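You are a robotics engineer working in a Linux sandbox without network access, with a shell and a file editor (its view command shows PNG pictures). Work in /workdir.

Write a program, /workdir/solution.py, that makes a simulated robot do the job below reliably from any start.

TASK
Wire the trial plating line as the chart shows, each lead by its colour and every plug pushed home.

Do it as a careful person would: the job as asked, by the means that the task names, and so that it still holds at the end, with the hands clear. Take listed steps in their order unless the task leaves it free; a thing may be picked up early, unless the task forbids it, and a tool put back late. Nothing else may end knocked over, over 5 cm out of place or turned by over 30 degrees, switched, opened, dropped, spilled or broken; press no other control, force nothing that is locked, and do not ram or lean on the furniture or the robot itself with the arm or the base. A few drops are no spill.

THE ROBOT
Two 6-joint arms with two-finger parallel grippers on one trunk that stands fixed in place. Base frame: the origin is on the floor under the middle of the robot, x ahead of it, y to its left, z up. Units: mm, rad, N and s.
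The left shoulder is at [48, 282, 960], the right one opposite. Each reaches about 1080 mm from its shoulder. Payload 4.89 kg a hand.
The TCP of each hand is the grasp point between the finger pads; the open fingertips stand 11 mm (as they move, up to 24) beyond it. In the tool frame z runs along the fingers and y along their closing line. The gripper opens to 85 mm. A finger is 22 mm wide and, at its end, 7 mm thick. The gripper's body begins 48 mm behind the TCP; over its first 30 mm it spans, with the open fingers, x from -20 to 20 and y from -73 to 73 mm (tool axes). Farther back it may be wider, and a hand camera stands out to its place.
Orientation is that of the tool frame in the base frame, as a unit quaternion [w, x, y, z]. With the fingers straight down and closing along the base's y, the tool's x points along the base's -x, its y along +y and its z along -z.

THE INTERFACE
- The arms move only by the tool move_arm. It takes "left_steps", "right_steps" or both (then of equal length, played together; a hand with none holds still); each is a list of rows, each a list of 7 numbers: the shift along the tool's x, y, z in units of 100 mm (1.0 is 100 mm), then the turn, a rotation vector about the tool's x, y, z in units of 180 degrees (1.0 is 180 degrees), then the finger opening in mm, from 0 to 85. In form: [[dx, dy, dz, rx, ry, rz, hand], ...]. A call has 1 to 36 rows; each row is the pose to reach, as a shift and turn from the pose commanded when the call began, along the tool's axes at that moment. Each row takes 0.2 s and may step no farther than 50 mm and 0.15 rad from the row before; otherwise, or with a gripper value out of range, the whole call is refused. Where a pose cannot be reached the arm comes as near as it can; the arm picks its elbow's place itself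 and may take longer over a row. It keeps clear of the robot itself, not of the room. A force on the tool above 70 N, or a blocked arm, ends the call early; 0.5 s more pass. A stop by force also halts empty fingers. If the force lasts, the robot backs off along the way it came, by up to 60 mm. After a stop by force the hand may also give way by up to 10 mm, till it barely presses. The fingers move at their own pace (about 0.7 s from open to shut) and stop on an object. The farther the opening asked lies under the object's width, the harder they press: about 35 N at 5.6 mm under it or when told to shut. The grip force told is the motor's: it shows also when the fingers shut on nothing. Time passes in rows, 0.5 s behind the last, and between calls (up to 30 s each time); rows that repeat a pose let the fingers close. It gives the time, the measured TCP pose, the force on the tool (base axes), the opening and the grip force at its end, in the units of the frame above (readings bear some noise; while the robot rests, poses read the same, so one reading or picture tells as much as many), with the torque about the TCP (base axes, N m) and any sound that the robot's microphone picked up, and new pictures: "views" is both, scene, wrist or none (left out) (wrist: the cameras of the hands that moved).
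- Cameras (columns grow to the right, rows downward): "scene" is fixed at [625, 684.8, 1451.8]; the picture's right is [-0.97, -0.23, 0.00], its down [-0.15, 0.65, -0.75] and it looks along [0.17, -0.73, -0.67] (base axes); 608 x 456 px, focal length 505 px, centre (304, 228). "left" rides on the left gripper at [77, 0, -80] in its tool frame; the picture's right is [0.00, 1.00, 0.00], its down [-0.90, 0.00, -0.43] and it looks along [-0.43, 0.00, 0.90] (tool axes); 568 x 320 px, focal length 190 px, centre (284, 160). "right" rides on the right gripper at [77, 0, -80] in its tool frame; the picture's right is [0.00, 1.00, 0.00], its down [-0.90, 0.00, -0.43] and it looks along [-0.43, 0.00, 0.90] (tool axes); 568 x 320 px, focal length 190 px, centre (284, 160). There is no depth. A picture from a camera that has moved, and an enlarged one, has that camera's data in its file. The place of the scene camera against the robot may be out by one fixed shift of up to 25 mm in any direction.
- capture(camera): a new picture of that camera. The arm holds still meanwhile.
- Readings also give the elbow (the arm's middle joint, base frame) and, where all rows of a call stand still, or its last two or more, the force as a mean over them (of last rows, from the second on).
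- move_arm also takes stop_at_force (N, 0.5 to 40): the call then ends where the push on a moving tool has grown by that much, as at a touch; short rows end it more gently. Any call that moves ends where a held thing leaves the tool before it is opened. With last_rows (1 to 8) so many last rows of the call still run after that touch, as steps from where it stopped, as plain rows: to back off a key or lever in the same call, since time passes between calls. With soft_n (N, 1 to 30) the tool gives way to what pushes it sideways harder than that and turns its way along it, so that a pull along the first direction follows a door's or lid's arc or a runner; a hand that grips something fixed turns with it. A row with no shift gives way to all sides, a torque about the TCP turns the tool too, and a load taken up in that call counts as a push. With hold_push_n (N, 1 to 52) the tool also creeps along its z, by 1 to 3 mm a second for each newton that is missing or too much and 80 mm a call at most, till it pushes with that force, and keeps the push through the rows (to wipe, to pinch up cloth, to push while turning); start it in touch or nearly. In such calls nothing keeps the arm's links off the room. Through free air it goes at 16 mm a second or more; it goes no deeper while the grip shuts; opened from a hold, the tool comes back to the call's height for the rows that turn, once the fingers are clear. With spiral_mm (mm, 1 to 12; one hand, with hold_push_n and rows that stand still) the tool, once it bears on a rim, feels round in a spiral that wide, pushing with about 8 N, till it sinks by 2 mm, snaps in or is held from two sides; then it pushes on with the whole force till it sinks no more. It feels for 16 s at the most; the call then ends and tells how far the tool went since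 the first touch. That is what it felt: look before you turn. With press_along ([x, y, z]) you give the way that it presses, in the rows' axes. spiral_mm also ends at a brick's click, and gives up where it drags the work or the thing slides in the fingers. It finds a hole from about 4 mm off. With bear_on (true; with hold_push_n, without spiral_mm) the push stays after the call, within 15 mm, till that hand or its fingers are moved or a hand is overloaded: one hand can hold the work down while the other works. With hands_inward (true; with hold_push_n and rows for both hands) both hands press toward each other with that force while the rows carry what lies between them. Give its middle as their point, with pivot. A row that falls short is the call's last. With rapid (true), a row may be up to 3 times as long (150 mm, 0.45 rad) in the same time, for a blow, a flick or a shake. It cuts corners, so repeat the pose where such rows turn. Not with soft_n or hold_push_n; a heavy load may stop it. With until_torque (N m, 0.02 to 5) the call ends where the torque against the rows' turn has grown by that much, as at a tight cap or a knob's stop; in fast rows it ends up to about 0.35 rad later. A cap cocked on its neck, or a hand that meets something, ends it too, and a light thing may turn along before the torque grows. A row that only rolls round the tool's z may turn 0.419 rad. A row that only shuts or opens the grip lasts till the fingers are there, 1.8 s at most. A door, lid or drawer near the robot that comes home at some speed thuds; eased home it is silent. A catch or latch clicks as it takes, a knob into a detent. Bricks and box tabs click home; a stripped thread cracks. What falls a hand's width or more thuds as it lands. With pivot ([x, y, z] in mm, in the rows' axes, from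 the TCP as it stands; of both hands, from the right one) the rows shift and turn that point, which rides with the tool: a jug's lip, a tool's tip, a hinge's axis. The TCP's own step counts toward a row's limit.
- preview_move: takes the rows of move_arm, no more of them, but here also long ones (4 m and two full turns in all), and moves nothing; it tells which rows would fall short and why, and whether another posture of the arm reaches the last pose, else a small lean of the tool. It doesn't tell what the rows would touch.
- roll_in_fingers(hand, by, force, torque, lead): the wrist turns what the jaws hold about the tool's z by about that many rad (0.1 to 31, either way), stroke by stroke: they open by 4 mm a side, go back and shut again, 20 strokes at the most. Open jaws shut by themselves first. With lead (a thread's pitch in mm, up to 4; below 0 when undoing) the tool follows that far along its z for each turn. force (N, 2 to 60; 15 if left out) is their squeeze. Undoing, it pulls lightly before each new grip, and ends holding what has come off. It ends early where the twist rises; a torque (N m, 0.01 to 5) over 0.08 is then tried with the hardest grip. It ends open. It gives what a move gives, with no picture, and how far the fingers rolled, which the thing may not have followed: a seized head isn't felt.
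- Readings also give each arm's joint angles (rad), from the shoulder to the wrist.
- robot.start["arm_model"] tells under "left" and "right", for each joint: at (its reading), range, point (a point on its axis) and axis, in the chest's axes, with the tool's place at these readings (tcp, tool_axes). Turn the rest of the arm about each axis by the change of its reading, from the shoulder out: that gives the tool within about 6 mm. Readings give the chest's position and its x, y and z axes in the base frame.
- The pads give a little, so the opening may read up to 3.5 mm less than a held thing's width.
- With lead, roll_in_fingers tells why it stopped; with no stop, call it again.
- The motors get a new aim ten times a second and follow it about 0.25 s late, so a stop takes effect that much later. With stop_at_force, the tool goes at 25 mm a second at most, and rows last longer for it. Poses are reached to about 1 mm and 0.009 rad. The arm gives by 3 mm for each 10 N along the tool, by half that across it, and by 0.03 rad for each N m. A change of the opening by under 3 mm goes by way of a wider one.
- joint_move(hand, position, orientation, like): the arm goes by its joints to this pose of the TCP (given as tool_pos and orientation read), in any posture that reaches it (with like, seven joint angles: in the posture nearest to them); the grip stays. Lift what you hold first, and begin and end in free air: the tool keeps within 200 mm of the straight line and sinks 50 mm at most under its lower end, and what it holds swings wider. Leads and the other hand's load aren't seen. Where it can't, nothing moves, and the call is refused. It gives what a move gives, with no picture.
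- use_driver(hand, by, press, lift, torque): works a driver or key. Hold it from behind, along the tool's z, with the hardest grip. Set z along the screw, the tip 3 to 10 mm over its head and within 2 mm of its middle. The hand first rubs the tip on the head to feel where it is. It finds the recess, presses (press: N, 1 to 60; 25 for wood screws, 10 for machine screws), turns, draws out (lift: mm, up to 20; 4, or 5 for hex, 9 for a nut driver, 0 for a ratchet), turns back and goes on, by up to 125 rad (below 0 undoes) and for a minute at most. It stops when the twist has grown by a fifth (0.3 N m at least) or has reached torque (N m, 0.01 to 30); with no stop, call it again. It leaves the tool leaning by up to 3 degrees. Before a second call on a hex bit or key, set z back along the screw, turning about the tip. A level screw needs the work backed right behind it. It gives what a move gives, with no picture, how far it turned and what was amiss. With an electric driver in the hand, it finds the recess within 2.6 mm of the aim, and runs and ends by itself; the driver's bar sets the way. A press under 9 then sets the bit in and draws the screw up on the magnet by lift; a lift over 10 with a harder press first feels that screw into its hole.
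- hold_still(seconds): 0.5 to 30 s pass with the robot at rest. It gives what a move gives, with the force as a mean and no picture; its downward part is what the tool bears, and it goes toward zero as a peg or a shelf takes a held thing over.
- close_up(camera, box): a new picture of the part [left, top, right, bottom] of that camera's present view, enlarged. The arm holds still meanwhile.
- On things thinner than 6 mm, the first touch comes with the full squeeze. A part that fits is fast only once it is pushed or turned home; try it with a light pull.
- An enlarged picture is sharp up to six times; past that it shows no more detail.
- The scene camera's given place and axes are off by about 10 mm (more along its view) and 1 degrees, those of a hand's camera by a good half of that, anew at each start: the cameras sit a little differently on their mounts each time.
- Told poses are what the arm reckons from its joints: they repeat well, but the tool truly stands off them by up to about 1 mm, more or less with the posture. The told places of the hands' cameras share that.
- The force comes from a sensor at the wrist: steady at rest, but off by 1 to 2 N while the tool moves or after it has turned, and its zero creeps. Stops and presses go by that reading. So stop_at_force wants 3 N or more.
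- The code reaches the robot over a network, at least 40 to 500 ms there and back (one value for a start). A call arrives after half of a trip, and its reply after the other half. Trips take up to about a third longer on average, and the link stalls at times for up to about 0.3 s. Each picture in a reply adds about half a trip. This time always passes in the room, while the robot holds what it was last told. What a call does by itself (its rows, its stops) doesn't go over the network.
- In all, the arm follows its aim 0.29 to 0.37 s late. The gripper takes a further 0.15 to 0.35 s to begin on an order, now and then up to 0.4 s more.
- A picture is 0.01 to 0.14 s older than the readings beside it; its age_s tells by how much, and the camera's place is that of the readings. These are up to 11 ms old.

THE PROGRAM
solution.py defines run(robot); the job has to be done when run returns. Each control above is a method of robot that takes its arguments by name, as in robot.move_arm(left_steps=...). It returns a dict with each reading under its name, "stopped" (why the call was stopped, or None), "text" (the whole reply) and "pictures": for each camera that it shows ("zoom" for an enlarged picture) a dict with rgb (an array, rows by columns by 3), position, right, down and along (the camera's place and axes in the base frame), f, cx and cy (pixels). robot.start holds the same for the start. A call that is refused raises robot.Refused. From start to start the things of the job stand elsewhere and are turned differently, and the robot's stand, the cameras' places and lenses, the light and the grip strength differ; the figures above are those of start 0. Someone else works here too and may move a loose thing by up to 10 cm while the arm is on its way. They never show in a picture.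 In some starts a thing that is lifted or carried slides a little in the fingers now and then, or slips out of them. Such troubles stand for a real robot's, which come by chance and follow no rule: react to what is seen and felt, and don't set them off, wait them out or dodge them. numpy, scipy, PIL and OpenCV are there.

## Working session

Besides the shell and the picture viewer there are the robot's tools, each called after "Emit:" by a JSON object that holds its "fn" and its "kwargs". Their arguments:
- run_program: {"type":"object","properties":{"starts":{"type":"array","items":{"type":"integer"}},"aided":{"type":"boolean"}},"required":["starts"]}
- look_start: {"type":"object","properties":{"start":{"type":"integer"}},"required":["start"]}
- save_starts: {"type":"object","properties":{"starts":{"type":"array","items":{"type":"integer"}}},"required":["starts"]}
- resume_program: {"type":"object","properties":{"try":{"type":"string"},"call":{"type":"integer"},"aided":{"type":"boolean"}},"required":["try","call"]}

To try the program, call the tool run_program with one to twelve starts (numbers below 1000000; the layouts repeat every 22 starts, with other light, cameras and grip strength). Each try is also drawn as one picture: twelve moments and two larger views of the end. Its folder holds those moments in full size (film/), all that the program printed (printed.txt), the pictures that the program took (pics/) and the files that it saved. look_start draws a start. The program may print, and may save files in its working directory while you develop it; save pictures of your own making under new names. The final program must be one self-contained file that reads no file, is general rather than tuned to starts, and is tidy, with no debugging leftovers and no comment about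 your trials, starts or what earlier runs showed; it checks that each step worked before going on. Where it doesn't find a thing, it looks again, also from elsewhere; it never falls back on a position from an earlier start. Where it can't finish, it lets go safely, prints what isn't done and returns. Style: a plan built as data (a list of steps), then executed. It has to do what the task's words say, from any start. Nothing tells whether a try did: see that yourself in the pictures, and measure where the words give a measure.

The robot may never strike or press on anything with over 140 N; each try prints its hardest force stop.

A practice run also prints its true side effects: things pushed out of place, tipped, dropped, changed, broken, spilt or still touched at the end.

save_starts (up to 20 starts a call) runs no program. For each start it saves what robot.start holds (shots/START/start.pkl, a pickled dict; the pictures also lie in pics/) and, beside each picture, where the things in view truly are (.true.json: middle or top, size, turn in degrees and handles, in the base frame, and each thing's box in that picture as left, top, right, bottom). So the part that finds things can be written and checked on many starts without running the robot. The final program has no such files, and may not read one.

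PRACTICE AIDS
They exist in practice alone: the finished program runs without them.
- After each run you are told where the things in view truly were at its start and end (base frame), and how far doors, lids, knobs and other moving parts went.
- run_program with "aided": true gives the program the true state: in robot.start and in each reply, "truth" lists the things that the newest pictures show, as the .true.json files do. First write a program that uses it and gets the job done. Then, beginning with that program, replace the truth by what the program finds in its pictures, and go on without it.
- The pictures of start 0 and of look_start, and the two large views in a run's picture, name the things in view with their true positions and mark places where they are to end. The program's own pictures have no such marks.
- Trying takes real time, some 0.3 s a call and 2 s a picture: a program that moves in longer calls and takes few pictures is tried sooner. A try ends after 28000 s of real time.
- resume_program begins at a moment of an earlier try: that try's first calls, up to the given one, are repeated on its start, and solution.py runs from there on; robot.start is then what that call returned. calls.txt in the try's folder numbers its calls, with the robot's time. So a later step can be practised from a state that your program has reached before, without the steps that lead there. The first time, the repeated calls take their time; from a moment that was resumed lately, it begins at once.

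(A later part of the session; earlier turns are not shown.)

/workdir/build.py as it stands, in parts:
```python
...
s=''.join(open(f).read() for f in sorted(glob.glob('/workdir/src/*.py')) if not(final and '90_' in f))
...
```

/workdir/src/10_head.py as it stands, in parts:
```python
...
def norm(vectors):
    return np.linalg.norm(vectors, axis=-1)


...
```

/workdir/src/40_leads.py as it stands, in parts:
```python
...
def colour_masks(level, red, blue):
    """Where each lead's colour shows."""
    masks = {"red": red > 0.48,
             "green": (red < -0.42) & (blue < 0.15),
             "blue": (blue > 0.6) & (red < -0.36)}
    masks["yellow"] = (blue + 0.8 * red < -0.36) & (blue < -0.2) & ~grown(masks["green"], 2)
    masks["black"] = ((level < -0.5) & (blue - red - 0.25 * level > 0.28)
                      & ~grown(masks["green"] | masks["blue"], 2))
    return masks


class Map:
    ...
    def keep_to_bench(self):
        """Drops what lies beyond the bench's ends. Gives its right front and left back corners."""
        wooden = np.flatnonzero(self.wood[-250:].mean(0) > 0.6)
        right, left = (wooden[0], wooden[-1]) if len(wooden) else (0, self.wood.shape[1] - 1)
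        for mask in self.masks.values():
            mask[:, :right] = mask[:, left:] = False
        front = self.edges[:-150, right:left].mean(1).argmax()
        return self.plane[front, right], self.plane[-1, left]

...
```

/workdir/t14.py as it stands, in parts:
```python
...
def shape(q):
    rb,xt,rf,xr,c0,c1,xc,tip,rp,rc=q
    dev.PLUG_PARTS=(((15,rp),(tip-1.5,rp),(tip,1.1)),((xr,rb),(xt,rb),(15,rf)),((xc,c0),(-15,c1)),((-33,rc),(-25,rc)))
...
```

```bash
        self.held = None         # the plug in the fingers, in the hand's grip frame

    # .................................................................................. looking

    def calibrate_cameras(self):
        found = {hand: calibrate([view for view in self.views if view.hand == hand])
                 for hand in SIDE}
        self.features = np.concatenate([points for _, points in found.values()])
        return {hand: mount for hand, (mount, _) in found.items()}

    def look_around(self, again):
        """Looks ahead and down from several standpoints, which calibrates the hand cameras."""
        ahead = self.rig.robot.start["chest position"] + np.array([900.0, 0.0, -175.0])
        for aside, distance, yaw, tilt, spin in LOOKS:
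            self.rig.go({hand: [looking_at(ahead + side * (aside + 40.0 * again) * Y,
                                           distance + 25.0 * again, side * yaw, tilt, side * spin)]
                         for hand, side in SIDE.items()}, slack=np.inf)
            self.views += [self.rig.picture(hand, box) for hand in SIDE for box in (None, MIDDLE)]
        self.calibrate_cameras()

    def locate_sockets(self, again):
        """Looks along the instruments' fronts from near by, and sets the bench frame on them."""
        rig, first = self.rig, len(self.views)
        middle, left = upright_plane(self.features)
        for along in np.array([150.0, 0.0, -150.0]) * (1.0 + 0.3 * again) + 25.0 * again:
            rig.go({hand: [looking_at(middle + (along + 225.0 * side) * left - 15.0 * Z, 240.0,
                                      yaw_of(left) - 90.0, 38.0 - 5.0 * again)]
                    for hand, side in SIDE.items()}, slack=np.inf)
            self.views += [rig.picture(hand, MIDDLE) for hand in SIDE]
        mount = self.calibrate_cameras()
        sockets = find_sockets([view.corrected(mount[view.hand]) for view in self.views[first:]],
                               self.features)
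        rig.mount, rig.axes = mount, turn(Z, yaw_of(sockets[0] - sockets[-1]) - 90.0)
        rig.origin = sockets.mean(0) - SOCKET_HEIGHT * Z
        self.sockets = (sockets - rig.origin) @ rig.axes

    def study_chart(self, again):
        hand = ("right", "left")[again % 2]
        self.rig.go({hand: [camera_at([-265.0 - 20.0 * again, 30.0 * again * SIDE[hand], 410.0],
                                      tool_axes(0.0, 66.0))],
                     OTHER[hand]: [self.resting(OTHER[hand])]}, slack=np.inf)
        colours = read_chart(self.rig.picture(hand, (120, 10, 448, 195)))
        self.connections = [Connection(number, colour, socket) for number, (colour, socket)
                            in enumerate(zip(colours, self.sockets), 1)]
        print("The chart, from left to right:", ", ".join(colours))

    def survey(self, again):
        """Maps the leads from above, and measures every plug that is in its socket."""
        rig, views = self.rig, []
        rig.opening.update(left=WIDE, right=WIDE)
        for along in np.array([140.0, -140.0]) + (0.0, 45.0, -45.0)[again % 3]:
            rig.go({hand: [camera_at([-230.0, along + 280.0 * side, 430.0], tool_axes(0.0, -5.0))]
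                    for hand, side in SIDE.items()}, slack=np.inf)
            views += [rig.picture_of(hand, box_around([x, along + 280.0 * side, 0.0], [115, 150, 0]))
                      for hand, side in SIDE.items() for x in (-95.0, -285.0)]
        for hand in SIDE:
            self.wood[hand] = np.median(
                [sample(view.rgb, view.pixels(grid([-200, view.place[1] - 100, 0], 5 * X, 5 * Y, 30, 40)))
                 for view in views[::2] if view.hand == hand], axis=(0, 1, 2))
        self.map = Map(views, self.wood, np.array([-390.0, -640.0]), np.array([0.0, 640.0]))
        self.corners = self.map.keep_to_bench()
        for connection in self.connections:
            if connection.proud is not None:
                self.measure(connection, min(views[::2], key=lambda view: norm(view.place - connection.socket)))
        for colour in COLOURS:
            seen = [self.apparent(view, c.home.centre) for c in self.inserted(colour) for view in views[::2]
                    if abs(view.place[1] - c.socket[1]) < 170.0]
            self.loose[colour] = [plug for plug in self.map.plugs(colour)
                                  if all(norm(plug.centre - at) > 14.0 for at in seen)][:2 - len(self.inserted(colour))]
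        dev_map(self)#DEV

    @staticmethod
    def apparent(view, point):
        return view.place + (point - view.place) * (view.place[2] - Map.HEIGHT) / (view.place[2] - point[2])

    def measure(self, connection, view):
        """Sees whether the connection's plug is in its socket, and how far it stands out."""
        guess = replace(connection.home, centre=connection.home.along(-2.0))
        plug, share = fit_plug(guess, [view], self.wood, np.array([5.0, 1.2, 0.2, 1.0, 3.0]))
        connection.proud = -BODY_HALF - plug.centre[0] if share > 0.3 else None
        dev_fit(self, f'measure{connection.number}', [view], plug, share, connection.proud is None or connection.proud > 1.5 or view.place[2] < 400)#DEV

    def inserted(self, colour):
        return [c for c in self.connections if c.colour == colour and c.proud is not None]

    # ................................................................................... moving

    def resting(self, hand):
        return camera_at([-400.0, 440.0 * SIDE[hand], 430.0], tool_axes(0.0, 0.0))

    def park(self):
        self.rig.opening.update(left=WIDE, right=WIDE)
        self.rig.go({hand: [self.resting(hand)] for hand in SIDE}, slack=np.inf)

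    def come_over(self, hand, pose):
        """Brings one hand over its work while the other keeps out of the way."""
        self.rig.opening[hand] = AJAR
        self.rig.go({hand: [pose], OTHER[hand]: [self.resting(OTHER[hand])]}, slack=40.0)

    def touch_bench(self, hand, pose, lift):
        """Lowers the fingertips till they touch, at about this pose, and lifts them a little."""
        self.rig.go({hand: [backed_off(pose, 10.0)]}, step=20.0)
        if not self.rig.move({hand: [backed_off(pose, -6.0)]}, step=3.0, stop_at_force=4.0):
            raise Trouble("the bench top isn't felt")
        place = self.rig.pose(hand)[0]
        dev_log(self, 'touch', place - pose[0])#DEV
        if place[2] > pose[0][2] + 2.8:
            raise Trouble("something lies under the fingers")
        self.rig.go({hand: [shifted(pose, (place[2] - pose[0][2] + lift) * Z)]})
        return place[2] - pose[0][2]

    def check_grip(self, hand):
        if not 2.0 * BODY_RADIUS - 3.5 < self.rig.gap(hand) < 2.0 * BODY_RADIUS + 1.2:
            raise Trouble("the fingers don't hold a plug alone")

    def let_go(self, hand):
        """Opens the fingers a little and draws the hand up and away."""
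        self.rig.grip(hand, AJAR)
        self.held = None
        clear = backed_off(self.rig.pose(hand), 45.0)
        self.rig.go({hand: [clear, shifted(clear, [-30.0, 0.0, max(150.0 - clear[0][2], 0.0)])]},
                    step=30.0, slack=np.inf)

    # .............................................................................. loose plugs

    def pick_up(self, hand, plug):
        """Looks at a loose plug from two places, grips it and lifts it."""
        rig = self.rig
        self.come_over(hand, overlooking(plug))
        views = [rig.picture_of(hand, box_around(plug.centre, [55.0, 55.0, 0.0]))]
        near = Map(views, self.wood, plug.centre - 70.0, plug.centre + 70.0)
        found = [p for p in near.plugs(plug.colour)
                 if norm(p.centre - plug.centre) < 25.0 and p.axis @ plug.axis > 0.8]
        dev_near(self, near, found, views[0])#DEV
        if not found:
            raise Trouble(f"the {plug.colour} plug isn't where it was seen")
        plug = min(found, key=lambda p: norm(p.centre - plug.centre))
        if not clears_instruments(grasp_pose(plug)):
            raise Trouble(f"the {plug.colour} plug lies too near the instruments")
        rig.go({hand: [backed_off(grasp_pose(plug), 150.0), backed_off(grasp_pose(plug), 60.0)]})
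        views.append(rig.picture_of(hand, box_around(plug.centre, [36.0, 36.0, 6.0])))
        plug, share = fit_plug(plug, views, self.wood, np.array([2.5, 2.0, 3.5, 6.0, 5.0]))
        dev_fit(self, 'pick', views, plug, share)#DEV
        if share < 0.4:
            raise Trouble(f"the {plug.colour} plug isn't seen well")
        lying = Plug(plug.colour, np.r_[plug.centre[:2], BODY_RADIUS], heading(plug.yaw))
        room = near.room(plug.colour, [plug.along(at) for at in range(-40, 31, 5)])
        if near.finger_room(room, lying.centre, lying.yaw) < 3.0:
            raise Trouble(f"the fingers have no room beside the {plug.colour} plug")
        level = self.touch_bench(hand, shifted(grasp_pose(lying), -1.2 * Z), 1.2)
        rig.grip(hand, SHUT)
        self.check_grip(hand)
        self.held = Plug(plug.colour, PLUG_IN_HAND, turn(Y, -plug.pitch) @ X)
        rig.go({hand: [backed_off(rig.pose(hand), CARRY_HEIGHT - 3.0)]}, step=20.0)

    def carry(self, hand, centre, yaw=0.0):
        """Draws the held plug out to the lane, along it and to this place, its lead trailing."""
        here = self.held.carried(*grip_frame(self.rig.pose(hand)))
        way = []
        for share in (0.25, 0.75):
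            aside = here.centre[1] + share * (centre[1] - here.centre[1])
            way.append(holding(self.held, self.in_lane(here.colour, aside),
                               here.yaw + share * (yaw - here.yaw)))
        self.rig.go({hand: [*way, holding(self.held, centre, yaw)]}, step=25.0)
        self.check_grip(hand)

    def in_lane(self, colour, aside):
        """The place in the lane, or as far out as the lead allows if its other plug is in."""
        out = [np.sqrt(max((CABLE_LENGTH - 55.0) ** 2 - (aside - c.socket[1]) ** 2, 70.0 ** 2))
               for c in self.inserted(colour)]
        return np.array([max([LANE, *(-BODY_HALF - x for x in out)]), aside, CARRY_HEIGHT])

    def look_at_held(self, hand):
        """Measures how the plug sits in the fingers."""
        frame = grip_frame(self.rig.pose(hand))
        guess = self.held.carried(*frame)
        view = self.rig.picture_of(hand, box_around(guess.centre, [42.0, 10.0, 10.0]))
        plug, share = fit_plug(guess, [view], self.wood, np.array([3.5, 1.0, 2.0, 12.0, 1.5]))
        held = plug.relative_to(*frame)
        dev_fit(self, 'held', [view], plug, share); dev_log(self, ' held', held.centre - PLUG_IN_HAND, held.pitch, held.yaw, self.rig.gap(hand))#DEV
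        if share < 0.25:
            raise Trouble("the plug isn't seen in the fingers")
        self.held = Plug(held.colour, held.centre * [1, 0, 1], unit(held.axis * [1, 0, 1]))

    def set_down(self, hand):
        """Lowers the held plug till it or the fingers touch the bench, and lets it go."""
        rig = self.rig
        pose = rig.pose(hand)
        low = shifted(pose, (45.0 - pose[0][2]) * Z)
        rig.move({hand: [low]}, step=20.0)
        rig.move({hand: [shifted(low, -17.5 * Z)]}, step=4.0, stop_at_force=4.0)
        self.let_go(hand)

    def lay_down(self, hand, place):
        self.carry(hand, np.r_[place.centre[:2], CARRY_HEIGHT], place.yaw)
        self.set_down(hand)

    def draw_cable(self, hand, pose, shift):
        """Pinches a cable and draws it over the bench, so that its plug comes to lie free."""
        rig = self.rig
        self.come_over(hand, backed_off(pose, 190.0))
        rig.go({hand: [backed_off(pose, 60.0)]})
        self.touch_bench(hand, pose, 0.8)
        rig.grip(hand, SHUT)
        dev_log(self, ' pinch', rig.gap(hand))#DEV
        rig.go({hand: [shifted(pose, 8.0 * Z), shifted(pose, shift + 8.0 * Z)]}, step=20.0)
        self.let_go(hand)

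    # .................................................................................. sockets

    def push(self, hand, **options):
        """Pushes toward the instruments. Gives whether the plug was heard to snap home."""
        self.rig.play({hand: [[0, 0, 0, 0, 0, 0, SHUT]] * 2}, hold_push_n=20.0,
                      press_along=(self.rig.pose(hand)[1].T @ X).tolist(), **options)
        dev_log(self, ' push', self.rig.state['stopped'], self.rig.state.get('heard'), self.rig.state.get(f'the {hand} tool went since the first touch'), self.rig.force(hand))#DEV
        return self.rig.heard("snap")

    def plug_in(self, hand, connection):
        """Carries the held plug to its socket, feels for the hole and pushes the plug in."""
        rig = self.rig
        waiting = self.in_lane(connection.colour, connection.socket[1])
        self.carry(hand, waiting)
        for spiral in (5.0, 8.0):
            self.look_at_held(hand)
            if not -22.0 < self.held.pitch < 9.0:
                raise Trouble("the plug sits askew in the fingers")
            before = holding(self.held, connection.socket - (PIN_TIP + 7.0) * X)
            above = shifted(before, [-10.0, 0.0, CARRY_HEIGHT + 5.0 - SOCKET_HEIGHT])
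            rig.go({hand: [above, before]}, step=22.0)
            rig.move({hand: [shifted(before, 20.0 * X)]}, step=4.0, stop_at_force=4.0)
            dev_log(self, ' touch x', rig.pose(hand)[0] - before[0] - 7 * X, rig.state['stopped'], rig.state.get('heard'))#DEV
            self.check_grip(hand)
            snapped = rig.heard("snap") | self.push(hand, spiral_mm=spiral)
            depth = rig.pose(hand)[0][0] - before[0][0] - 7.0
            dev_log(self, ' depth', rig.pose(hand)[0] - before[0] - 7 * X)#DEV
            if snapped or depth > 7.0:
                connection.proud = np.inf
                self.let_go(hand)
                return
            rig.go({hand: [before, above, holding(self.held, waiting)]}, step=22.0)
        raise Trouble("the pin doesn't find the hole")

    def push_home(self, hand, connection):
        """Grips a plug that stands out of its socket and pushes it in."""
        pose = grasp_pose(replace(connection.home, centre=connection.home.along(-connection.proud - 1.0)))
        self.come_over(hand, backed_off(pose, 150.0))
        self.rig.go({hand: [pose]}, step=25.0)
        self.rig.grip(hand, SHUT)
        self.check_grip(hand)
        self.push(hand, spiral_mm=2.0)
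        self.let_go(hand)

    def inspect(self, hand, connection):
        """Checks from near by that the plug is home."""
        self.rig.opening[hand] = WIDE
        self.rig.go({hand: [camera_at(connection.socket + [-95.0, 0.0, 265.0], tool_axes(0.0, 5.0))]}, slack=np.inf)
        self.measure(connection, self.rig.picture_of(hand, box_around(connection.home.along(-10.0), [45.0, 30.0, 0.0])))
        if not connection.done:
            raise Trouble("the plug isn't home")


E
cat > src/70_plan.py <<'E'
# ------------------------------------------------------------------------------------ planning

@dataclass
class Step:
    action: callable
    arguments: tuple = ()


def hands_for(job, *poses):
    """The hands that can take all these poses, the nearer one first."""
    if not all(map(clears_instruments, poses)):
        return []
    return [hand for hand in sorted(SIDE, key=lambda hand: -SIDE[hand] * poses[0][0][1])
            if all(job.rig.reaches(hand, pose) for pose in poses)]


def free_for_fingers(job, centre, yaw):
    """Whether this place is on the bench top and away from the plugs that are in."""
    plugs = [c.home.along(at) for c in job.connections if c.proud is not None
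             for at in (CONE_END - 10.0, -BODY_HALF, BODY_HALF)]
    offsets = (np.reshape(plugs, (-1, 3)) - centre) @ turn(Z, yaw) + 12.0 * X
    return (not (abs(offsets[:, :2]) < [36.0, 46.0]).all(1).any()
            and (centre[:2] > job.corners[0][:2] + 12.0).all() and centre[1] < job.corners[1][1] - 12.0)


def hands_to_pick(job, plug):
    if abs(plug.yaw) > 150.0 or not free_for_fingers(job, plug.centre, plug.yaw):
        return []
    return hands_for(job, grasp_pose(plug), backed_off(grasp_pose(plug), 150.0))


def hands_to_insert(job, connection):
    pose = grasp_pose(connection.home)
    return hands_for(job, pose, shifted(pose, [0.0, 0.0, 25.0]))


def within_lead(job, colour, point, length):
    return all(norm(point - c.home.along(CONE_END)) < length for c in job.inserted(colour))


def handover_place(job, plug, giver, taker, connection):
    """A clear place where one hand can lay the plug down and the other pick it up."""
    room = job.map.room(plug.colour, job.map.cable_from(plug)[:12])
    places = [Plug(plug.colour, np.array([x, y, BODY_RADIUS]), heading(yaw))
              for x in np.arange(job.corners[0][0] + 70.0, -100.0, 15.0)
              for y in np.arange(-300.0, 401.0, 15.0) for yaw in (0.0, 30.0 * SIDE[taker])]

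    def cost(place):
        clear = job.map.at(room, np.array([place.along(at) for at in (-25.0, 0.0, 20.0)])).min()
        return (-10.0 * min(clear, 38.0) + 0.2 * abs(place.centre[0] - LANE) - 0.3 * abs(place.yaw)
                + 0.1 * norm(place.centre - connection.socket))

    for place in sorted(places, key=cost):
        if (within_lead(job, plug.colour, place.centre, CABLE_LENGTH - 30.0)
                and giver in hands_to_pick(job, place)
                and taker in hands_to_pick(job, replace(place, centre=place.centre + 50.0 * SIDE[giver] * Y))):
            return place
    return None


def steps_to_connect(job, connection, plug):
    """The steps that take this plug to its socket or on toward it; none if it can't be gripped."""
    room = job.map.room(plug.colour, [plug.along(at) for at in range(-40, 31, 5)])
    pickers, inserters = hands_to_pick(job, plug), hands_to_insert(job, connection)
    if not pickers or not inserters or job.map.finger_room(room, plug.centre, plug.yaw) < 5.0:
        return []
    for hand in inserters:
        if hand in pickers:
            return [Step(job.pick_up, (hand, plug)), Step(job.plug_in, (hand, connection)),
                    Step(job.inspect, (hand, connection))]
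    place = handover_place(job, plug, pickers[0], inserters[0], connection)
    return [Step(job.pick_up, (pickers[0], plug)), Step(job.lay_down, (pickers[0], place))] if place else []


def steps_to_free(job, plug, chance):
    """The step that draws a plug by its cable to where it can be gripped."""
    cable = job.map.cable_from(plug)
    room = job.map.room(plug.colour, cable)
    shifts = np.concatenate([length * heading(np.arange(0.0, 360.0, 20.0)) for length in (50, 80, 120, 160)])
    choices = []
    for index in range(5, len(cable) - 1):
        point, yaw = cable[index], (yaw_of(cable[index - 1] - cable[index + 1]) + 90.0) % 180.0 - 90.0
        pinch, clear = pinch_pose(point, yaw), job.map.finger_room(room, point, yaw)
        if (clear < 6.0 or job.map.at(room, point) < 13.0 or not hands_for(job, pinch)
                or not job.map.at(grown(job.map.masks[plug.colour], 2), point)
                or not free_for_fingers(job, point, yaw)):
            continue
        for shift, chain in zip(shifts, dragged(cable[:index + 1], shifts)):
            moved = Plug(plug.colour, chain[1], unit(chain[0] - chain[3]))
            if (norm(moved.centre - plug.centre) > 25.0 and chain[-1][0] > job.corners[0][0] + 40.0
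                    and within_lead(job, plug.colour, chain[-1], CABLE_LENGTH - 10.0 * index - 10.0)):
                worth = (3.0 * min(job.map.at(room, chain[:4]).min(), 40.0) + min(clear, 12.0)
                         - 2.0 * index - 0.1 * norm(shift) - 0.2 * abs(moved.yaw)
                         - 0.5 * max(moved.centre[0] + 90.0, 0.0) + chance.normal(0.0, 4.0))
                choices.append((worth, pinch, shift, moved))
    choices.sort(key=lambda choice: -choice[0])
    for strict in (True, False):
        for _, pinch, shift, moved in choices:
            hands = hands_for(job, pinch, shifted(pinch, shift), backed_off(pinch, 190.0))
            if hands and (hands_to_pick(job, moved) or not strict):
                return [Step(job.draw_cable, (hands[0], pinch, shift))]
    return []


def hidden_ends(job, colour):
    """The ends of a lead at which no plug was made out, the likeliest first."""
    known = [plug.centre for plug in job.loose[colour]] + [c.socket for c in job.inserted(colour)]

    def apart(end):
        return min((norm(end.centre - centre) for centre in known), default=np.inf)

    return sorted((end for end in job.map.ends(colour) if apart(end) > 60.0), key=apart, reverse=True)


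def options(job):
    """What could be done next, as (cost, connection, plug, whether that plug was seen)."""
    for colour in COLOURS:
        empty = [c for c in job.connections if c.colour == colour and c.proud is None]
        if not empty:
            continue
        plugs = job.loose[colour]
        if len(plugs) < len(empty):
            plugs = (plugs + hidden_ends(job, colour))[:len(empty)]
        sides = [c.socket[1] for c in job.connections if c.colour == colour]
        strangers = [other for other in COLOURS if other != colour and job.loose[other]]
        covered = sum(min(sides) - 30.0 < plug.centre[1] < max(sides) + 30.0
                      for other in strangers for plug in job.loose[other])
        under = sum(job.map.lies_on(other, colour) > 0 for other in strangers)
        for connection, plug in zip(empty, sorted(plugs, key=lambda plug: -plug.centre[1])):
            yield (30.0 * under + 10.0 * covered - 60.0 * (len(empty) == 1)
                   - 0.01 * norm(plug.centre - connection.socket), connection, plug,
                   plug in job.loose[colour])


def plan_next(job, failures, chance):
    """The connection to work on next, and the steps for it."""
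    for connection in job.connections:
        if connection.proud is not None and not connection.done and connection.attempts < ATTEMPTS:
            for hand in hands_to_insert(job, connection):
                return connection, [Step(job.push_home, (hand, connection)),
                                    Step(job.inspect, (hand, connection))]
    ranked = sorted((option for option in options(job) if option[1].attempts < ATTEMPTS),
                    key=lambda option: option[0] + 25.0 * failures[option[1]] - 40.0 * (option[1].attempts > 0))
    dev_log(job, 'options', [(round(o[0]), o[1].number, o[2].colour, o[2].centre[:2].round().tolist(), round(o[2].yaw), o[3]) for o in ranked])#DEV
    for _, connection, plug, seen in ranked:
        steps = steps_to_connect(job, connection, plug) if seen and failures[connection] % 3 < 2 else []
        if steps:
            return connection, steps
    for _, connection, plug, _ in ranked:
        steps = steps_to_free(job, plug, chance)
        if steps:
            return connection, steps
    return None, []


# ----------------------------------------------------------------------------------- executing

def make_safe(job):
    """Sets down whatever is held and lifts the hands clear of the bench."""
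    for hand in SIDE:
        try:
            if job.held and job.rig.opening[hand] == SHUT:
                place, axes = job.rig.pose(hand)
                job.rig.move({hand: [(np.r_[min(place[0], -110.0), place[1:]], axes)]}, step=20.0)
                job.set_down(hand)
            elif job.sockets is not None and job.rig.pose(hand)[0][2] < 140.0:
                job.let_go(hand)
        except (Trouble, job.rig.robot.Refused) as trouble:
            print(f"The {hand} hand is hindered: {trouble}")


def execute(job, steps):
    """Runs the steps till one fails. Gives whether all of them worked."""
    try:
        for step in steps:
            dev_log(job, step.action.__name__, *step.arguments)#DEV
            step.action(*step.arguments)
    except (Trouble, job.rig.robot.Refused) as trouble:
        print(f"{step.action.__name__}: {trouble}")
        dev_log(job, 'TROUBLE', trouble)#DEV
        make_safe(job)
        return False
    return True


def look(job, action):
    """Runs a step that looks for something, again from elsewhere if need be."""
    return any(execute(job, [Step(action, (again,))]) for again in range(4))


def wire(job):
    """Surveys the bench, plans and makes one connection, and so on till all are seen to be made."""
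    failures, chance, idle = Counter(), np.random.default_rng(0), 0
    while idle < 4:
        idle += 1
        if not execute(job, [Step(job.survey, (idle - 1 + sum(failures.values()),))]):
            continue
        if all(connection.done for connection in job.connections):
            return
        connection, steps = plan_next(job, failures, chance)
        if steps:
            idle = 0
            connection.attempts += 1
            failures[connection] = 0 if execute(job, steps) else failures[connection] + 1


def run(robot):
    job = Job(robot)
    if all(look(job, action) for action in (job.look_around, job.locate_sockets, job.study_chart)):
        wire(job)
        execute(job, [Step(job.park)])
        missing = [str(connection) for connection in job.connections if not connection.done]
        print("Not done: " + "; ".join(missing) if missing else "All ten plugs are home.")
    else:
        print("Not done: nothing is wired, as the sockets or the chart were not found.")
E
python3 - <<'E'
s=open('/workdir/src/10_head.py').read()
s=s.replace('''CARRY_HEIGHT, LANE = 62.0, -170.0
''','''CARRY_HEIGHT, LANE = 62.0, -170.0
# The first looks of the left hand, as (aside, distance, yaw, tilt, spin), and a picture's middle.
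LOOKS = ((220, 450, 0, 10, 0), (150, 340, -35, 15, 0), (200, 380, -15, 20, 40),
         (200, 320, 0, -5, 0), (240, 340, 10, 18, -40), (330, 340, 25, 15, 0))
MIDDLE = (142, 60, 426, 220)
ATTEMPTS = 12
''').replace("import itertools\n","import itertools\nfrom collections import Counter\n").replace("dataclass, field, replace","dataclass, replace")
open('/workdir/src/10_head.py','w').write(s)
E
cat > src/90_dev.py <<'E'


import pickle, time
np.set_printoptions(suppress=True,precision=1,linewidth=200)
_D={'n':0}
def bgr(a): return np.ascontiguousarray(np.clip(a,0,255).astype(np.uint8)[...,::-1])
PAL={'red':(0,0,255),'yellow':(0,220,255),'green':(0,170,0),'blue':(255,80,0),'black':(0,0,0)}
def drawmap(m,plugs=None):
    im=np.full((*m.masks['red'].shape,3),215,np.uint8)
    for c in COLOURS: im[m.masks[c]]=PAL[c]
    for p in plugs if plugs is not None else [p for c in COLOURS for p in m.plugs(c)]:
        a,b=[tuple(int(x) for x in (q[:2]-m.low)[::-1]) for q in (p.centre,p.along(31))]
        cv2.line(im,a,b,(255,0,255),2); cv2.circle(im,a,2,(255,255,255),-1)
    return np.ascontiguousarray(im[::-1,::-1])
def drawfit(v,p,im=None,col=(255,0,255)):
    im=bgr(v.rgb) if im is None else im
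    pts,n=plug_outline(v,p)
    for q in v.pixels(p.centre+pts@p.axes.T): cv2.circle(im,tuple(int(x) for x in (q*16).round()),12,col,-1,cv2.LINE_AA,4)
    return im
def _s(a):
    if isinstance(a,Plug): return f'<{a.colour} {a.centre} yaw {a.yaw:.1f} pitch {a.pitch:.1f}>'
    if isinstance(a,(float,np.floating)): return f'{a:.2f}'
    if isinstance(a,tuple) and len(a)==2 and getattr(a[1],'shape',0)==(3,3): return f'pose{a[0]}'
    return str(a)
def dev_log(job,*a):
    with open('log.txt','a') as F: F.write(f"[{job.rig.state['clock']:.0f}] "+' '.join(map(_s,a))+'\n')
def _save(tag,im,data=None):
    _D['n']+=1; name=f"d{_D['n']:03d}_{tag}"
    cv2.imwrite(name+'.jpg',im,[1,88])
    if data is not None:
        with open('log.pkl','ab') as F: pickle.dump((name,data,None),F)
    return name
def _v(v): return {**vars(v),'rgb':cv2.imencode('.png',v.rgb)[1]}
def dev_map(job,views):
    im=drawmap(job.map,[p for c in COLOURS for p in job.loose[c]])
    (x0,y0,_),(x1,y1,_)=job.corners
    cv2.rectangle(im,(int(640-y1),0),(int(640-y0),int(-x0)),(120,120,120),1)
    dev_log(job,'MAP',_save('map',im,dict(views=[_v(v) for v in views],wood=dict(job.wood),conn=[dict(vars(c)) for c in job.connections],origin=job.rig.origin,axes=job.rig.axes)),job.corners,job.rig.origin,[None if c.proud is None else round(float(c.proud),1) for c in job.connections])
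def dev_near(job,near,found,view):
    if not found: dev_log(job,' near',_save('near',np.hstack([cv2.resize(drawmap(near),(320,320)),bgr(view.rgb)[::-1,::-1]]),dict(views=[_v(view)],wood=dict(job.wood))))
def dev_fit(job,tag,views,plug,share,save=True):
    if save: dev_log(job,' fit',_save(tag,np.hstack([drawfit(v,plug)[::-1,::-1] for v in views]),dict(views=[_v(v) for v in views],wood=dict(job.wood),plug=vars(plug))),plug,share)
E
sed -i 's/dev_map(self)#DEV/dev_map(self, views)#DEV/' src/60_job.py
cat > build.py <<'E'
import glob,sys
final=len(sys.argv)>1
s=''.join(open(f).read() for f in sorted(glob.glob('/workdir/src/*.py')) if not(final and '90_' in f))
if final: s=''.join(l for l in s.splitlines(True) if '#DEV' not in l)
open('/workdir/solution.py','w').write(s); compile(s,'s','exec'); print(s.count('\n'),'lines')
E
cat > dev.py <<'E'
import glob, pickle, sys, time
exec(''.join(open(f).read() for f in sorted(glob.glob('/workdir/src/*.py'))))
from mont import mont
np.set_printoptions(suppress=True,precision=2,linewidth=200)
def load(run):
    out=[]
    with open(f'/workdir/runs/{run}/log.pkl','rb') as F:
        while True:
            try: t,v,p=pickle.load(F)
            except Exception: return out
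            if isinstance(v,dict) and 'rgb' in v: v=View(**v)
            out.append((t,v,p))
def views_of(d): return [View(**{**v,'rgb':cv2.imdecode(v['rgb'],1)}) for v in d['views']]
def runs(n): return sorted((f.split('/')[-1] for f in glob.glob(f'/workdir/runs/{n}_*')),key=lambda s:int(s.split('start')[1].split('_')[0]))
E
cat > t16.py <<'E'
import dev
from dev import *
dev.dev_log=lambda j,*a: print(*map(dev._s,a))
C=pickle.load(open('cal007.pkl','rb')); ims=[]
O=np.array([905,-40,740.])
class R: start=pickle.load(open('shots/0/start.pkl','rb'))
for r in runs('007'):
    L=load(r); t0=time.time()
    fix=lambda v: replace(v,place=v.place-C[r][v.hand][1]-O).corrected(C[r][v.hand][0])
    V=[fix(v) for t,v,p in L if t=='survey']
    job=Job(R); job.rig.origin=O
    job.wood={h:np.median(np.concatenate([sample(v.rgb,v.pixels(grid([-250,v.place[1]-100,0],5*X,5*Y,40,40))).reshape(-1,3) for v in V if v.hand==h]),0) for h in SIDE}
    job.map=m=Map(V,job.wood,np.array([-390,-640]),np.array([0,640])); job.corners=m.keep_to_bench()
    job.loose={c:m.plugs(c) for c in COLOURS}
    job.connections=[Connection(k+1,c,np.array([0,y,45.])) for k,(c,y) in enumerate(zip('yellow red yellow blue red black blue green green black'.split(),[373,317,223,157,35,-35,-152,-218,-317,-384]))]
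    print(r,job.corners,[len(v) for v in job.loose.values()],job.rig.told_offset if r=='007_start1' else '')
    c,st=plan_next(job,Counter(),np.random.default_rng(0))
    for s in st: print('  ',s.action.__name__,*map(dev._s,s.arguments))
    im=drawmap(m)
    for _,c,p,seen in options(job):
        if not(seen and steps_to_connect(job,c,p)):
            st=steps_to_free(job,p,np.random.default_rng(0)); print('  free',dev._s(p),seen,[list(map(dev._s,s.arguments)) for s in st])
            px=lambda q:(int(640-q[1]),int(-q[0]))
            for s in st: cv2.arrowedLine(im,px(s.arguments[1][0]),px(s.arguments[1][0]+s.arguments[2]),(100,0,100),2)
    print(time.time()-t0); ims.append(im)
mont(ims,'v/a.png',2,.6)
E
python3 build.py; python3 t16.py | cut -c1-420
```

```text
1261 lines
007_start1 (array([-307., -609.,    6.], dtype=float32), array([ -1., 598.,   6.], dtype=float32)) [2, 2, 2, 2, 2] {'left': array([-0.3,  0.5,  0.1]), 'right': array([-1.7, -0.5, -0.4])}
options [(4, 8, 'green', [-152.0, 402.0], 25, True), (4, 9, 'green', [-99.0, 295.0], 25, True), (27, 1, 'yellow', [-193.0, 175.0], 20, True), (28, 3, 'yellow', [-152.0, 62.0], 20, True), (45, 4, 'blue', [-71.0, -310.0], 15, True), (46, 2, 'red', [-111.0, -27.0], 0, True), (47, 7, 'blue', [-44.0, -427.0], 15, True), (48, 5, 'red', [-111.0, -147.0], 0, True), (55, 10, 'black', [-72.0, 91.0], 10, True), (57, 6, 'black',
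   pick_up left <green [-152.  402.    6.] yaw 25.0 pitch 0.0>
   lay_down left <green [-162.  -225.     6.5] yaw -30.0 pitch 0.0>
  free <yellow [-193.  175.    6.] yaw 20.0 pitch 0.0> True [['left', 'pose[-230.59  161.32   24.  ]', '[ 61.28 -51.42   0.  ]']]
  free <yellow [-152.   62.    6.] yaw 20.0 pitch 0.0> True [['left', 'pose[-199.25   45.73   24.  ]', '[-61.28 -51.42   0.  ]']]
2.6594245433807373
007_start2 (array([-308., -628.,    6.], dtype=float32), array([ -1., 597.,   6.], dtype=float32)) [2, 2, 2, 2, 2] 
options [(14, 8, 'green', [-120.0, 399.0], -10, True), (14, 9, 'green', [-144.0, 281.0], -15, True), (26, 1, 'yellow', [-109.0, 37.0], 0, True), (27, 3, 'yellow', [-107.0, -84.0], 0, True), (35, 4, 'blue', [-146.0, -276.0], 20, True), (36, 2, 'red', [-32.0, -103.0], -20, True), (37, 5, 'red', [-73.0, -216.0], -25, True), (37, 7, 'blue', [-108.0, -390.0], 20, True), (45, 10, 'black', [-56.0, 114.0], 20, True), (47, 6,
   pick_up left <green [-120.  399.    6.] yaw -10.0 pitch 0.0>
   lay_down left <green [-118.  -150.     6.5] yaw -30.0 pitch 0.0>
  free <yellow [-107.  -84.    6.] yaw 0.0 pitch 0.0> True [['right', 'pose[-256.39  -82.29   24.  ]', '[ 27.78 157.57   0.  ]']]
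2.0594699382781982
007_start7 (array([-307., -627.,    6.], dtype=float32), array([ -1., 549.,   6.], dtype=float32)) [2, 2, 2, 2, 2] 
options [(15, 8, 'green', [-100.0, 237.0], -20, True), (15, 9, 'green', [-140.0, 124.0], -20, True), (36, 1, 'yellow', [-79.0, 22.0], 0, True), (37, 3, 'yellow', [-67.0, -97.0], 5, True), (45, 10, 'black', [-41.0, 67.0], 20, True), (48, 6, 'black', [-79.0, 181.0], 20, True), (66, 4, 'blue', [-115.0, -225.0], -25, True), (68, 7, 'blue', [-163.0, -335.0], -25, True), (75, 2, 'red', [-208.0, -93.0], 30, True), (78, 5, '
   pick_up left <green [-100.  237.    6.] yaw -20.0 pitch 0.0>
   lay_down left <green [-162.   -45.     6.5] yaw -30.0 pitch 0.0>
  free <red [-208.  -93.    6.] yaw 30.0 pitch 0.0> True [['right', 'pose[-266.75 -130.94   24.  ]', '[ 80.   138.56   0.  ]']]
3.2690601348876953
007_start12 (array([-307., -629.,    6.], dtype=float32), array([ -1., 598.,   6.], dtype=float32)) [2, 2, 2, 2, 2] 
options [(5, 8, 'green', [-179.0, 297.0], 15, True), (5, 9, 'green', [-142.0, 184.0], 20, True), (47, 4, 'blue', [-65.0, -165.0], 0, True), (47, 2, 'red', [-95.0, 13.0], 5, True), (48, 5, 'red', [-119.0, -108.0], 5, True), (48, 7, 'blue', [-70.0, -285.0], 0, True), (56, 1, 'yellow', [-164.0, 63.0], 25, True), (57, 3, 'yellow', [-104.0, -40.0], 25, True), (64, 10, 'black', [-68.0, 201.0], -5, True), (66, 6, 'black', [
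   pick_up right <green [-179.  297.    6.] yaw 15.0 pitch 0.0>
   plug_in right green plug in socket 8 from the left
   inspect right green plug in socket 8 from the left
3.0512938499450684
007_start14 (array([-308., -635.,    6.], dtype=float32), array([ -1., 598.,   6.], dtype=float32)) [2, 1, 1, 2, 2] 
options [(13, 9, 'green', [-62.0, 337.0], -30, True), (14, 8, 'green', [10.0, 417.0], -53, False), (17, 1, 'yellow', [10.0, 79.0], -52, False), (18, 3, 'yellow', [-42.0, -12.0], -30, True), (25, 2, 'red', [-191.0, -89.0], 10, True), (27, 5, 'red', [-175.0, -209.0], 0, True), (45, 10, 'black', [-79.0, 123.0], 10, True), (47, 6, 'black', [-94.0, 242.0], 10, True), (57, 4, 'blue', [-134.0, -158.0], -10, True), (58, 7, '
   pick_up left <green [-62. 337.   6.] yaw -30.0 pitch 0.0>
   lay_down left <green [-163.   -45.     6.5] yaw -30.0 pitch 0.0>
  free <yellow [10.46 79.36  6.  ] yaw -51.8 pitch -0.0> False [['left', 'pose[-103.58  154.76   24.  ]', '[-122.57  102.85    0.  ]']]
  free <green [ 10.01 417.01   6.  ] yaw -53.1 pitch -0.0> False [['left', 'pose[-66.45 477.94  24.  ]', '[-160.    0.    0.]']]
  free <black [-79. 123.   6.] yaw 10.0 pitch 0.0> True [['left', 'pose[-128.24  114.32   24.  ]', '[-46.98 -17.1    0.  ]']]
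3.388946533203125
007_start19 (array([-309., -637.,    6.], dtype=float32), array([ -1., 598.,   6.], dtype=float32)) [2, 2, 2, 2, 2] 
options [(5, 8, 'green', [-111.0, 286.0], -5, True), (5, 9, 'green', [-121.0, 166.0], -5, True), (48, 1, 'yellow', [-42.0, 170.0], -15, True), (48, 3, 'yellow', [-96.0, 59.0], -10, True), (55, 10, 'black', [-78.0, 95.0], -10, True), (55, 4, 'blue', [-129.0, -296.0], 25, True), (57, 2, 'red', [-115.0, 6.0], 10, True), (57, 7, 'blue', [-78.0, -405.0], 25, True), (57, 6, 'black', [-68.0, 215.0], -5, True), (58, 5, 'red'
   pick_up left <green [-111.  286.    6.] yaw -5.0 pitch 0.0>
   lay_down left <green [-164.  -225.     6.5] yaw -30.0 pitch 0.0>
3.2125730514526367
```

View /workdir/v/a.png

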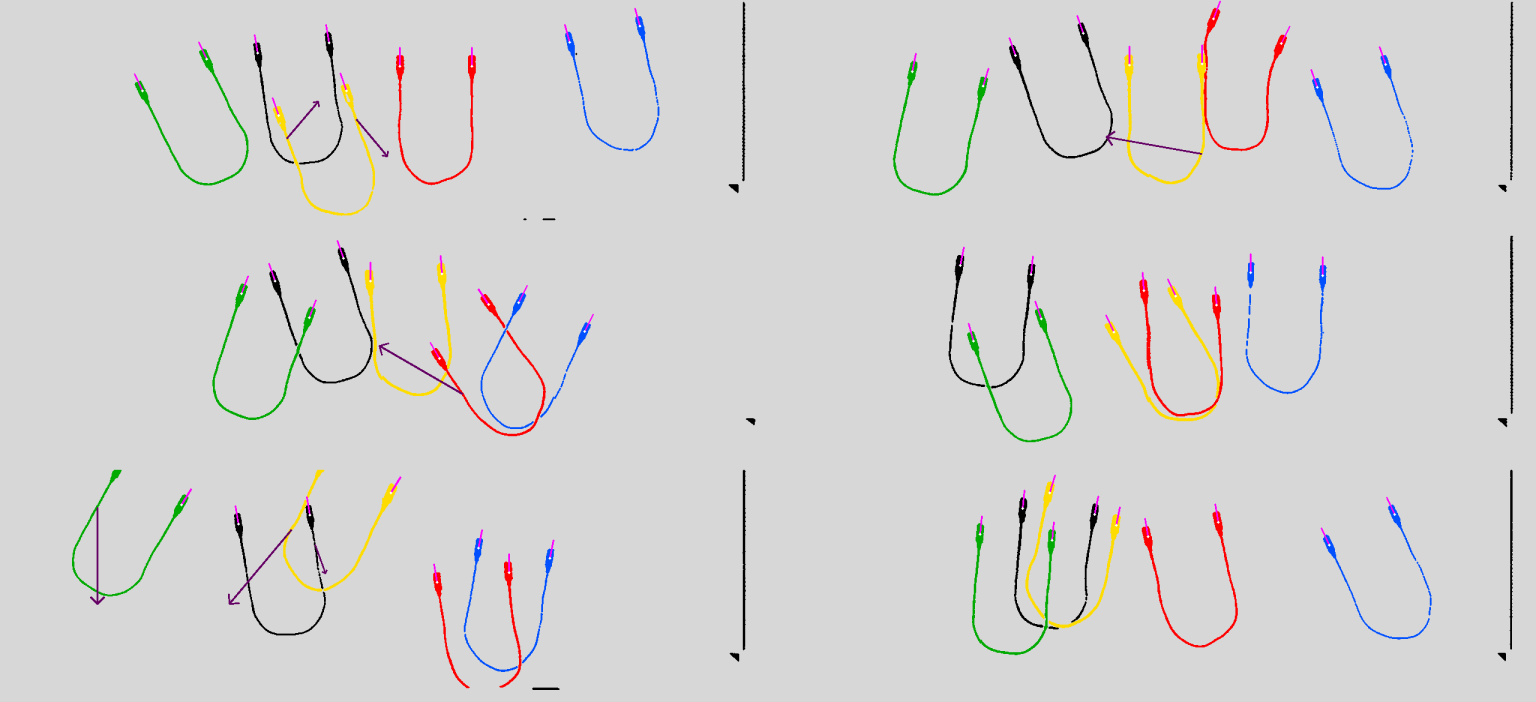

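```bash
cd /workdir && export OPENBLAS_NUM_THREADS=1 && cat > ed.py <<'E'
def ed(f,*pairs):
    import glob
    f=glob.glob(f'/workdir/src/{f}_*.py')[0]; s=open(f).read()
    for a,b in zip(pairs[::2],pairs[1::2]):
        if isinstance(a,tuple):
            i=s.index(a[0]); j=s.index(a[1],i) if a[1] else len(s); s=s[:i]+b+s[j:]
        else:
            assert s.count(a)==1,(s.count(a),a); s=s.replace(a,b)
    open(f,'w').write(s)
E
python3 - <<'E'
from ed import ed
ed(40,"(red < -0.36)}","(red < -0.25)}",
("        wooden = np.flatnonzero","        for mask in self.masks.values():\n            mask[:, :right]"),
'''        beyond = np.flatnonzero(np.r_[True, self.wood[-280:, 1:-1].mean(0) < 0.08, True])
        right, left = beyond[np.searchsorted(beyond, self.wood.shape[1] // 2) + np.array([-1, 0])] + [8, -8]
''')
ed(70,"- 0.01 * norm(plug.centre - connection.socket), connection","- 0.01 * norm(np.mean([p.centre for p in plugs], axis=0) - connection.socket), connection")
E
python3 build.py; python3 t16.py | grep 007_ | cut -c1-140
```

```text
1261 lines
007_start1 (array([-307., -632.,    6.], dtype=float32), array([ -1., 631.,   6.], dtype=float32)) [2, 2, 2, 2, 2] {'left': array([-0.3,  0.
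007_start2 (array([-308., -632.,    6.], dtype=float32), array([ -1., 631.,   6.], dtype=float32)) [2, 2, 2, 2, 2] 
007_start7 (array([-307., -631.,    6.], dtype=float32), array([ -1., 631.,   6.], dtype=float32)) [2, 2, 2, 3, 2] 
007_start12 (array([-307., -632.,    6.], dtype=float32), array([ -1., 631.,   6.], dtype=float32)) [2, 2, 2, 4, 2] 
007_start14 (array([-308., -632.,    6.], dtype=float32), array([ -1., 631.,   6.], dtype=float32)) [2, 1, 1, 2, 2] 
007_start19 (array([-309., -632.,    6.], dtype=float32), array([ -1., 630.,   6.], dtype=float32)) [2, 2, 2, 4, 2] 
```

Emit:
{"fn": "run_program", "kwargs": {"starts": [0,1]}}

```text
start 0: the program ran to its end; ended at 1210 s after 678 calls; force stops 0; side effects: none; picture: runs/008_start0/film.png
truly, at the start (base frame, mm): red lead middle [669.0, -86.0, 743.0]; red plug middle [803.0, -49.0, 746.0], turned -100.0 degrees; red plug middle [782.0, -167.0, 746.0], turned -100.0 degrees; yellow lead middle [680.0, 81.0, 744.0]; yellow plug middle [821.0, 110.0, 746.0], turned -97.0 degrees; yellow plug middle [784.0, -4.0, 746.0], turned -107.0 degrees; blue lead middle [592.0, -386.0, 738.0]; blue plug middle [704.0, -305.0, 746.0], turned -80.0 degrees; blue plug middle [726.0, -421.0, 746.0], turned -80.0 degrees; green lead middle [743.0, 277.0, 743.0]; green plug middle [858.0, 355.0, 746.0], turned -81.0 degrees; green plug middle [876.0, 236.0, 746.0], turned -81.0 degrees; black lead middle [692.0, 133.0, 743.0]; black plug middle [824.0, 178.0, 746.0], turned -97.0 degrees; black plug middle [810.0, 59.0, 746.0], turned -97.0 degrees
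truly, at the end (base frame, mm): red lead middle [840.0, 162.0, 786.0]; red plug middle [893.0, 277.0, 785.0], turned -90.0 degrees; red plug middle [893.0, -5.0, 785.0], turned -90.0 degrees; yellow lead middle [772.0, 263.0, 762.0]; yellow plug middle [893.0, 333.0, 785.0], turned -90.0 degrees; yellow plug middle [893.0, 183.0, 785.0], turned -90.0 degrees; blue lead middle [796.0, -40.0, 761.0]; blue plug middle [892.0, 117.0, 785.0], turned -89.0 degrees; blue plug middle [893.0, -192.0, 785.0], turned -90.0 degrees; green lead middle [808.0, -242.0, 768.0]; green plug middle [893.0, -258.0, 785.0], turned -91.0 degrees; green plug middle [893.0, -357.0, 785.0], turned -91.0 degrees; black lead middle [816.0, -249.0, 761.0]; black plug middle [893.0, -75.0, 785.0], turned -90.0 degrees; black plug middle [893.0, -423.0, 785.0], turned -90.0 degrees
The chart, from left to right: yellow, red, yellow, blue, red, black, blue, green, green, black
inspect: the plug isn't home
inspect: the plug isn't home
inspect: the plug isn't home
inspect: the plug isn't home
All ten plugs are home.

start 1: the program ran to its end; ended at 903 s after 517 calls; force stops 2, the hardest at 100 N; side effects: none; picture: runs/008_start1/film.png
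truly, at the start (base frame, mm): red lead middle [674.0, -127.0, 743.0]; red plug middle [800.0, -67.0, 746.0], turned -90.0 degrees; red plug middle [800.0, -187.0, 746.0], turned -90.0 degrees; yellow lead middle [614.0, 38.0, 741.0]; yellow plug middle [714.0, 135.0, 747.0], turned -71.0 degrees; yellow plug middle [751.0, 22.0, 746.0], turned -72.0 degrees; blue lead middle [729.0, -436.0, 743.0]; blue plug middle [838.0, -350.0, 746.0], turned -77.0 degrees; blue plug middle [864.0, -467.0, 746.0], turned -77.0 degrees; green lead middle [671.0, 256.0, 743.0]; green plug middle [757.0, 365.0, 746.0], turned -64.0 degrees; green plug middle [810.0, 257.0, 746.0], turned -64.0 degrees; black lead middle [705.0, 93.0, 743.0]; black plug middle [820.0, 170.0, 746.0], turned -82.0 degrees; black plug middle [837.0, 51.0, 746.0], turned -82.0 degrees
truly, at the end (base frame, mm): red lead middle [779.0, 247.0, 750.0]; red plug middle [893.0, 277.0, 785.0], turned -89.0 degrees; red plug middle [893.0, -5.0, 785.0], turned -90.0 degrees; yellow lead middle [773.0, 261.0, 764.0]; yellow plug middle [893.0, 333.0, 785.0], turned -90.0 degrees; yellow plug middle [893.0, 183.0, 785.0], turned -90.0 degrees; blue lead middle [798.0, -35.0, 762.0]; blue plug middle [893.0, 117.0, 785.0], turned -90.0 degrees; blue plug middle [893.0, -192.0, 785.0], turned -91.0 degrees; green lead middle [772.0, -294.0, 760.0]; green plug middle [893.0, -258.0, 785.0], turned -90.0 degrees; green plug middle [893.0, -357.0, 785.0], turned -90.0 degrees; black lead middle [811.0, -248.0, 767.0]; black plug middle [893.0, -75.0, 785.0], turned -90.0 degrees; black plug middle [893.0, -423.0, 785.0], turned -91.0 degrees
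The chart, from left to right: yellow, red, yellow, blue, red, black, blue, green, green, black
inspect: the plug isn't home
plug_in: the left hand fell short of its place
The left hand is hindered: stopped in row 5 (left hand): the force on the tool passed its limit at 79 N (the readings are from after the stop); the commanded pose is now the measured one
survey: stopped in row 3 (left hand): the force on the tool passed its limit at 100 N (the readings are from after the stop); the commanded pose is now the measured one
All ten plugs are home.
```

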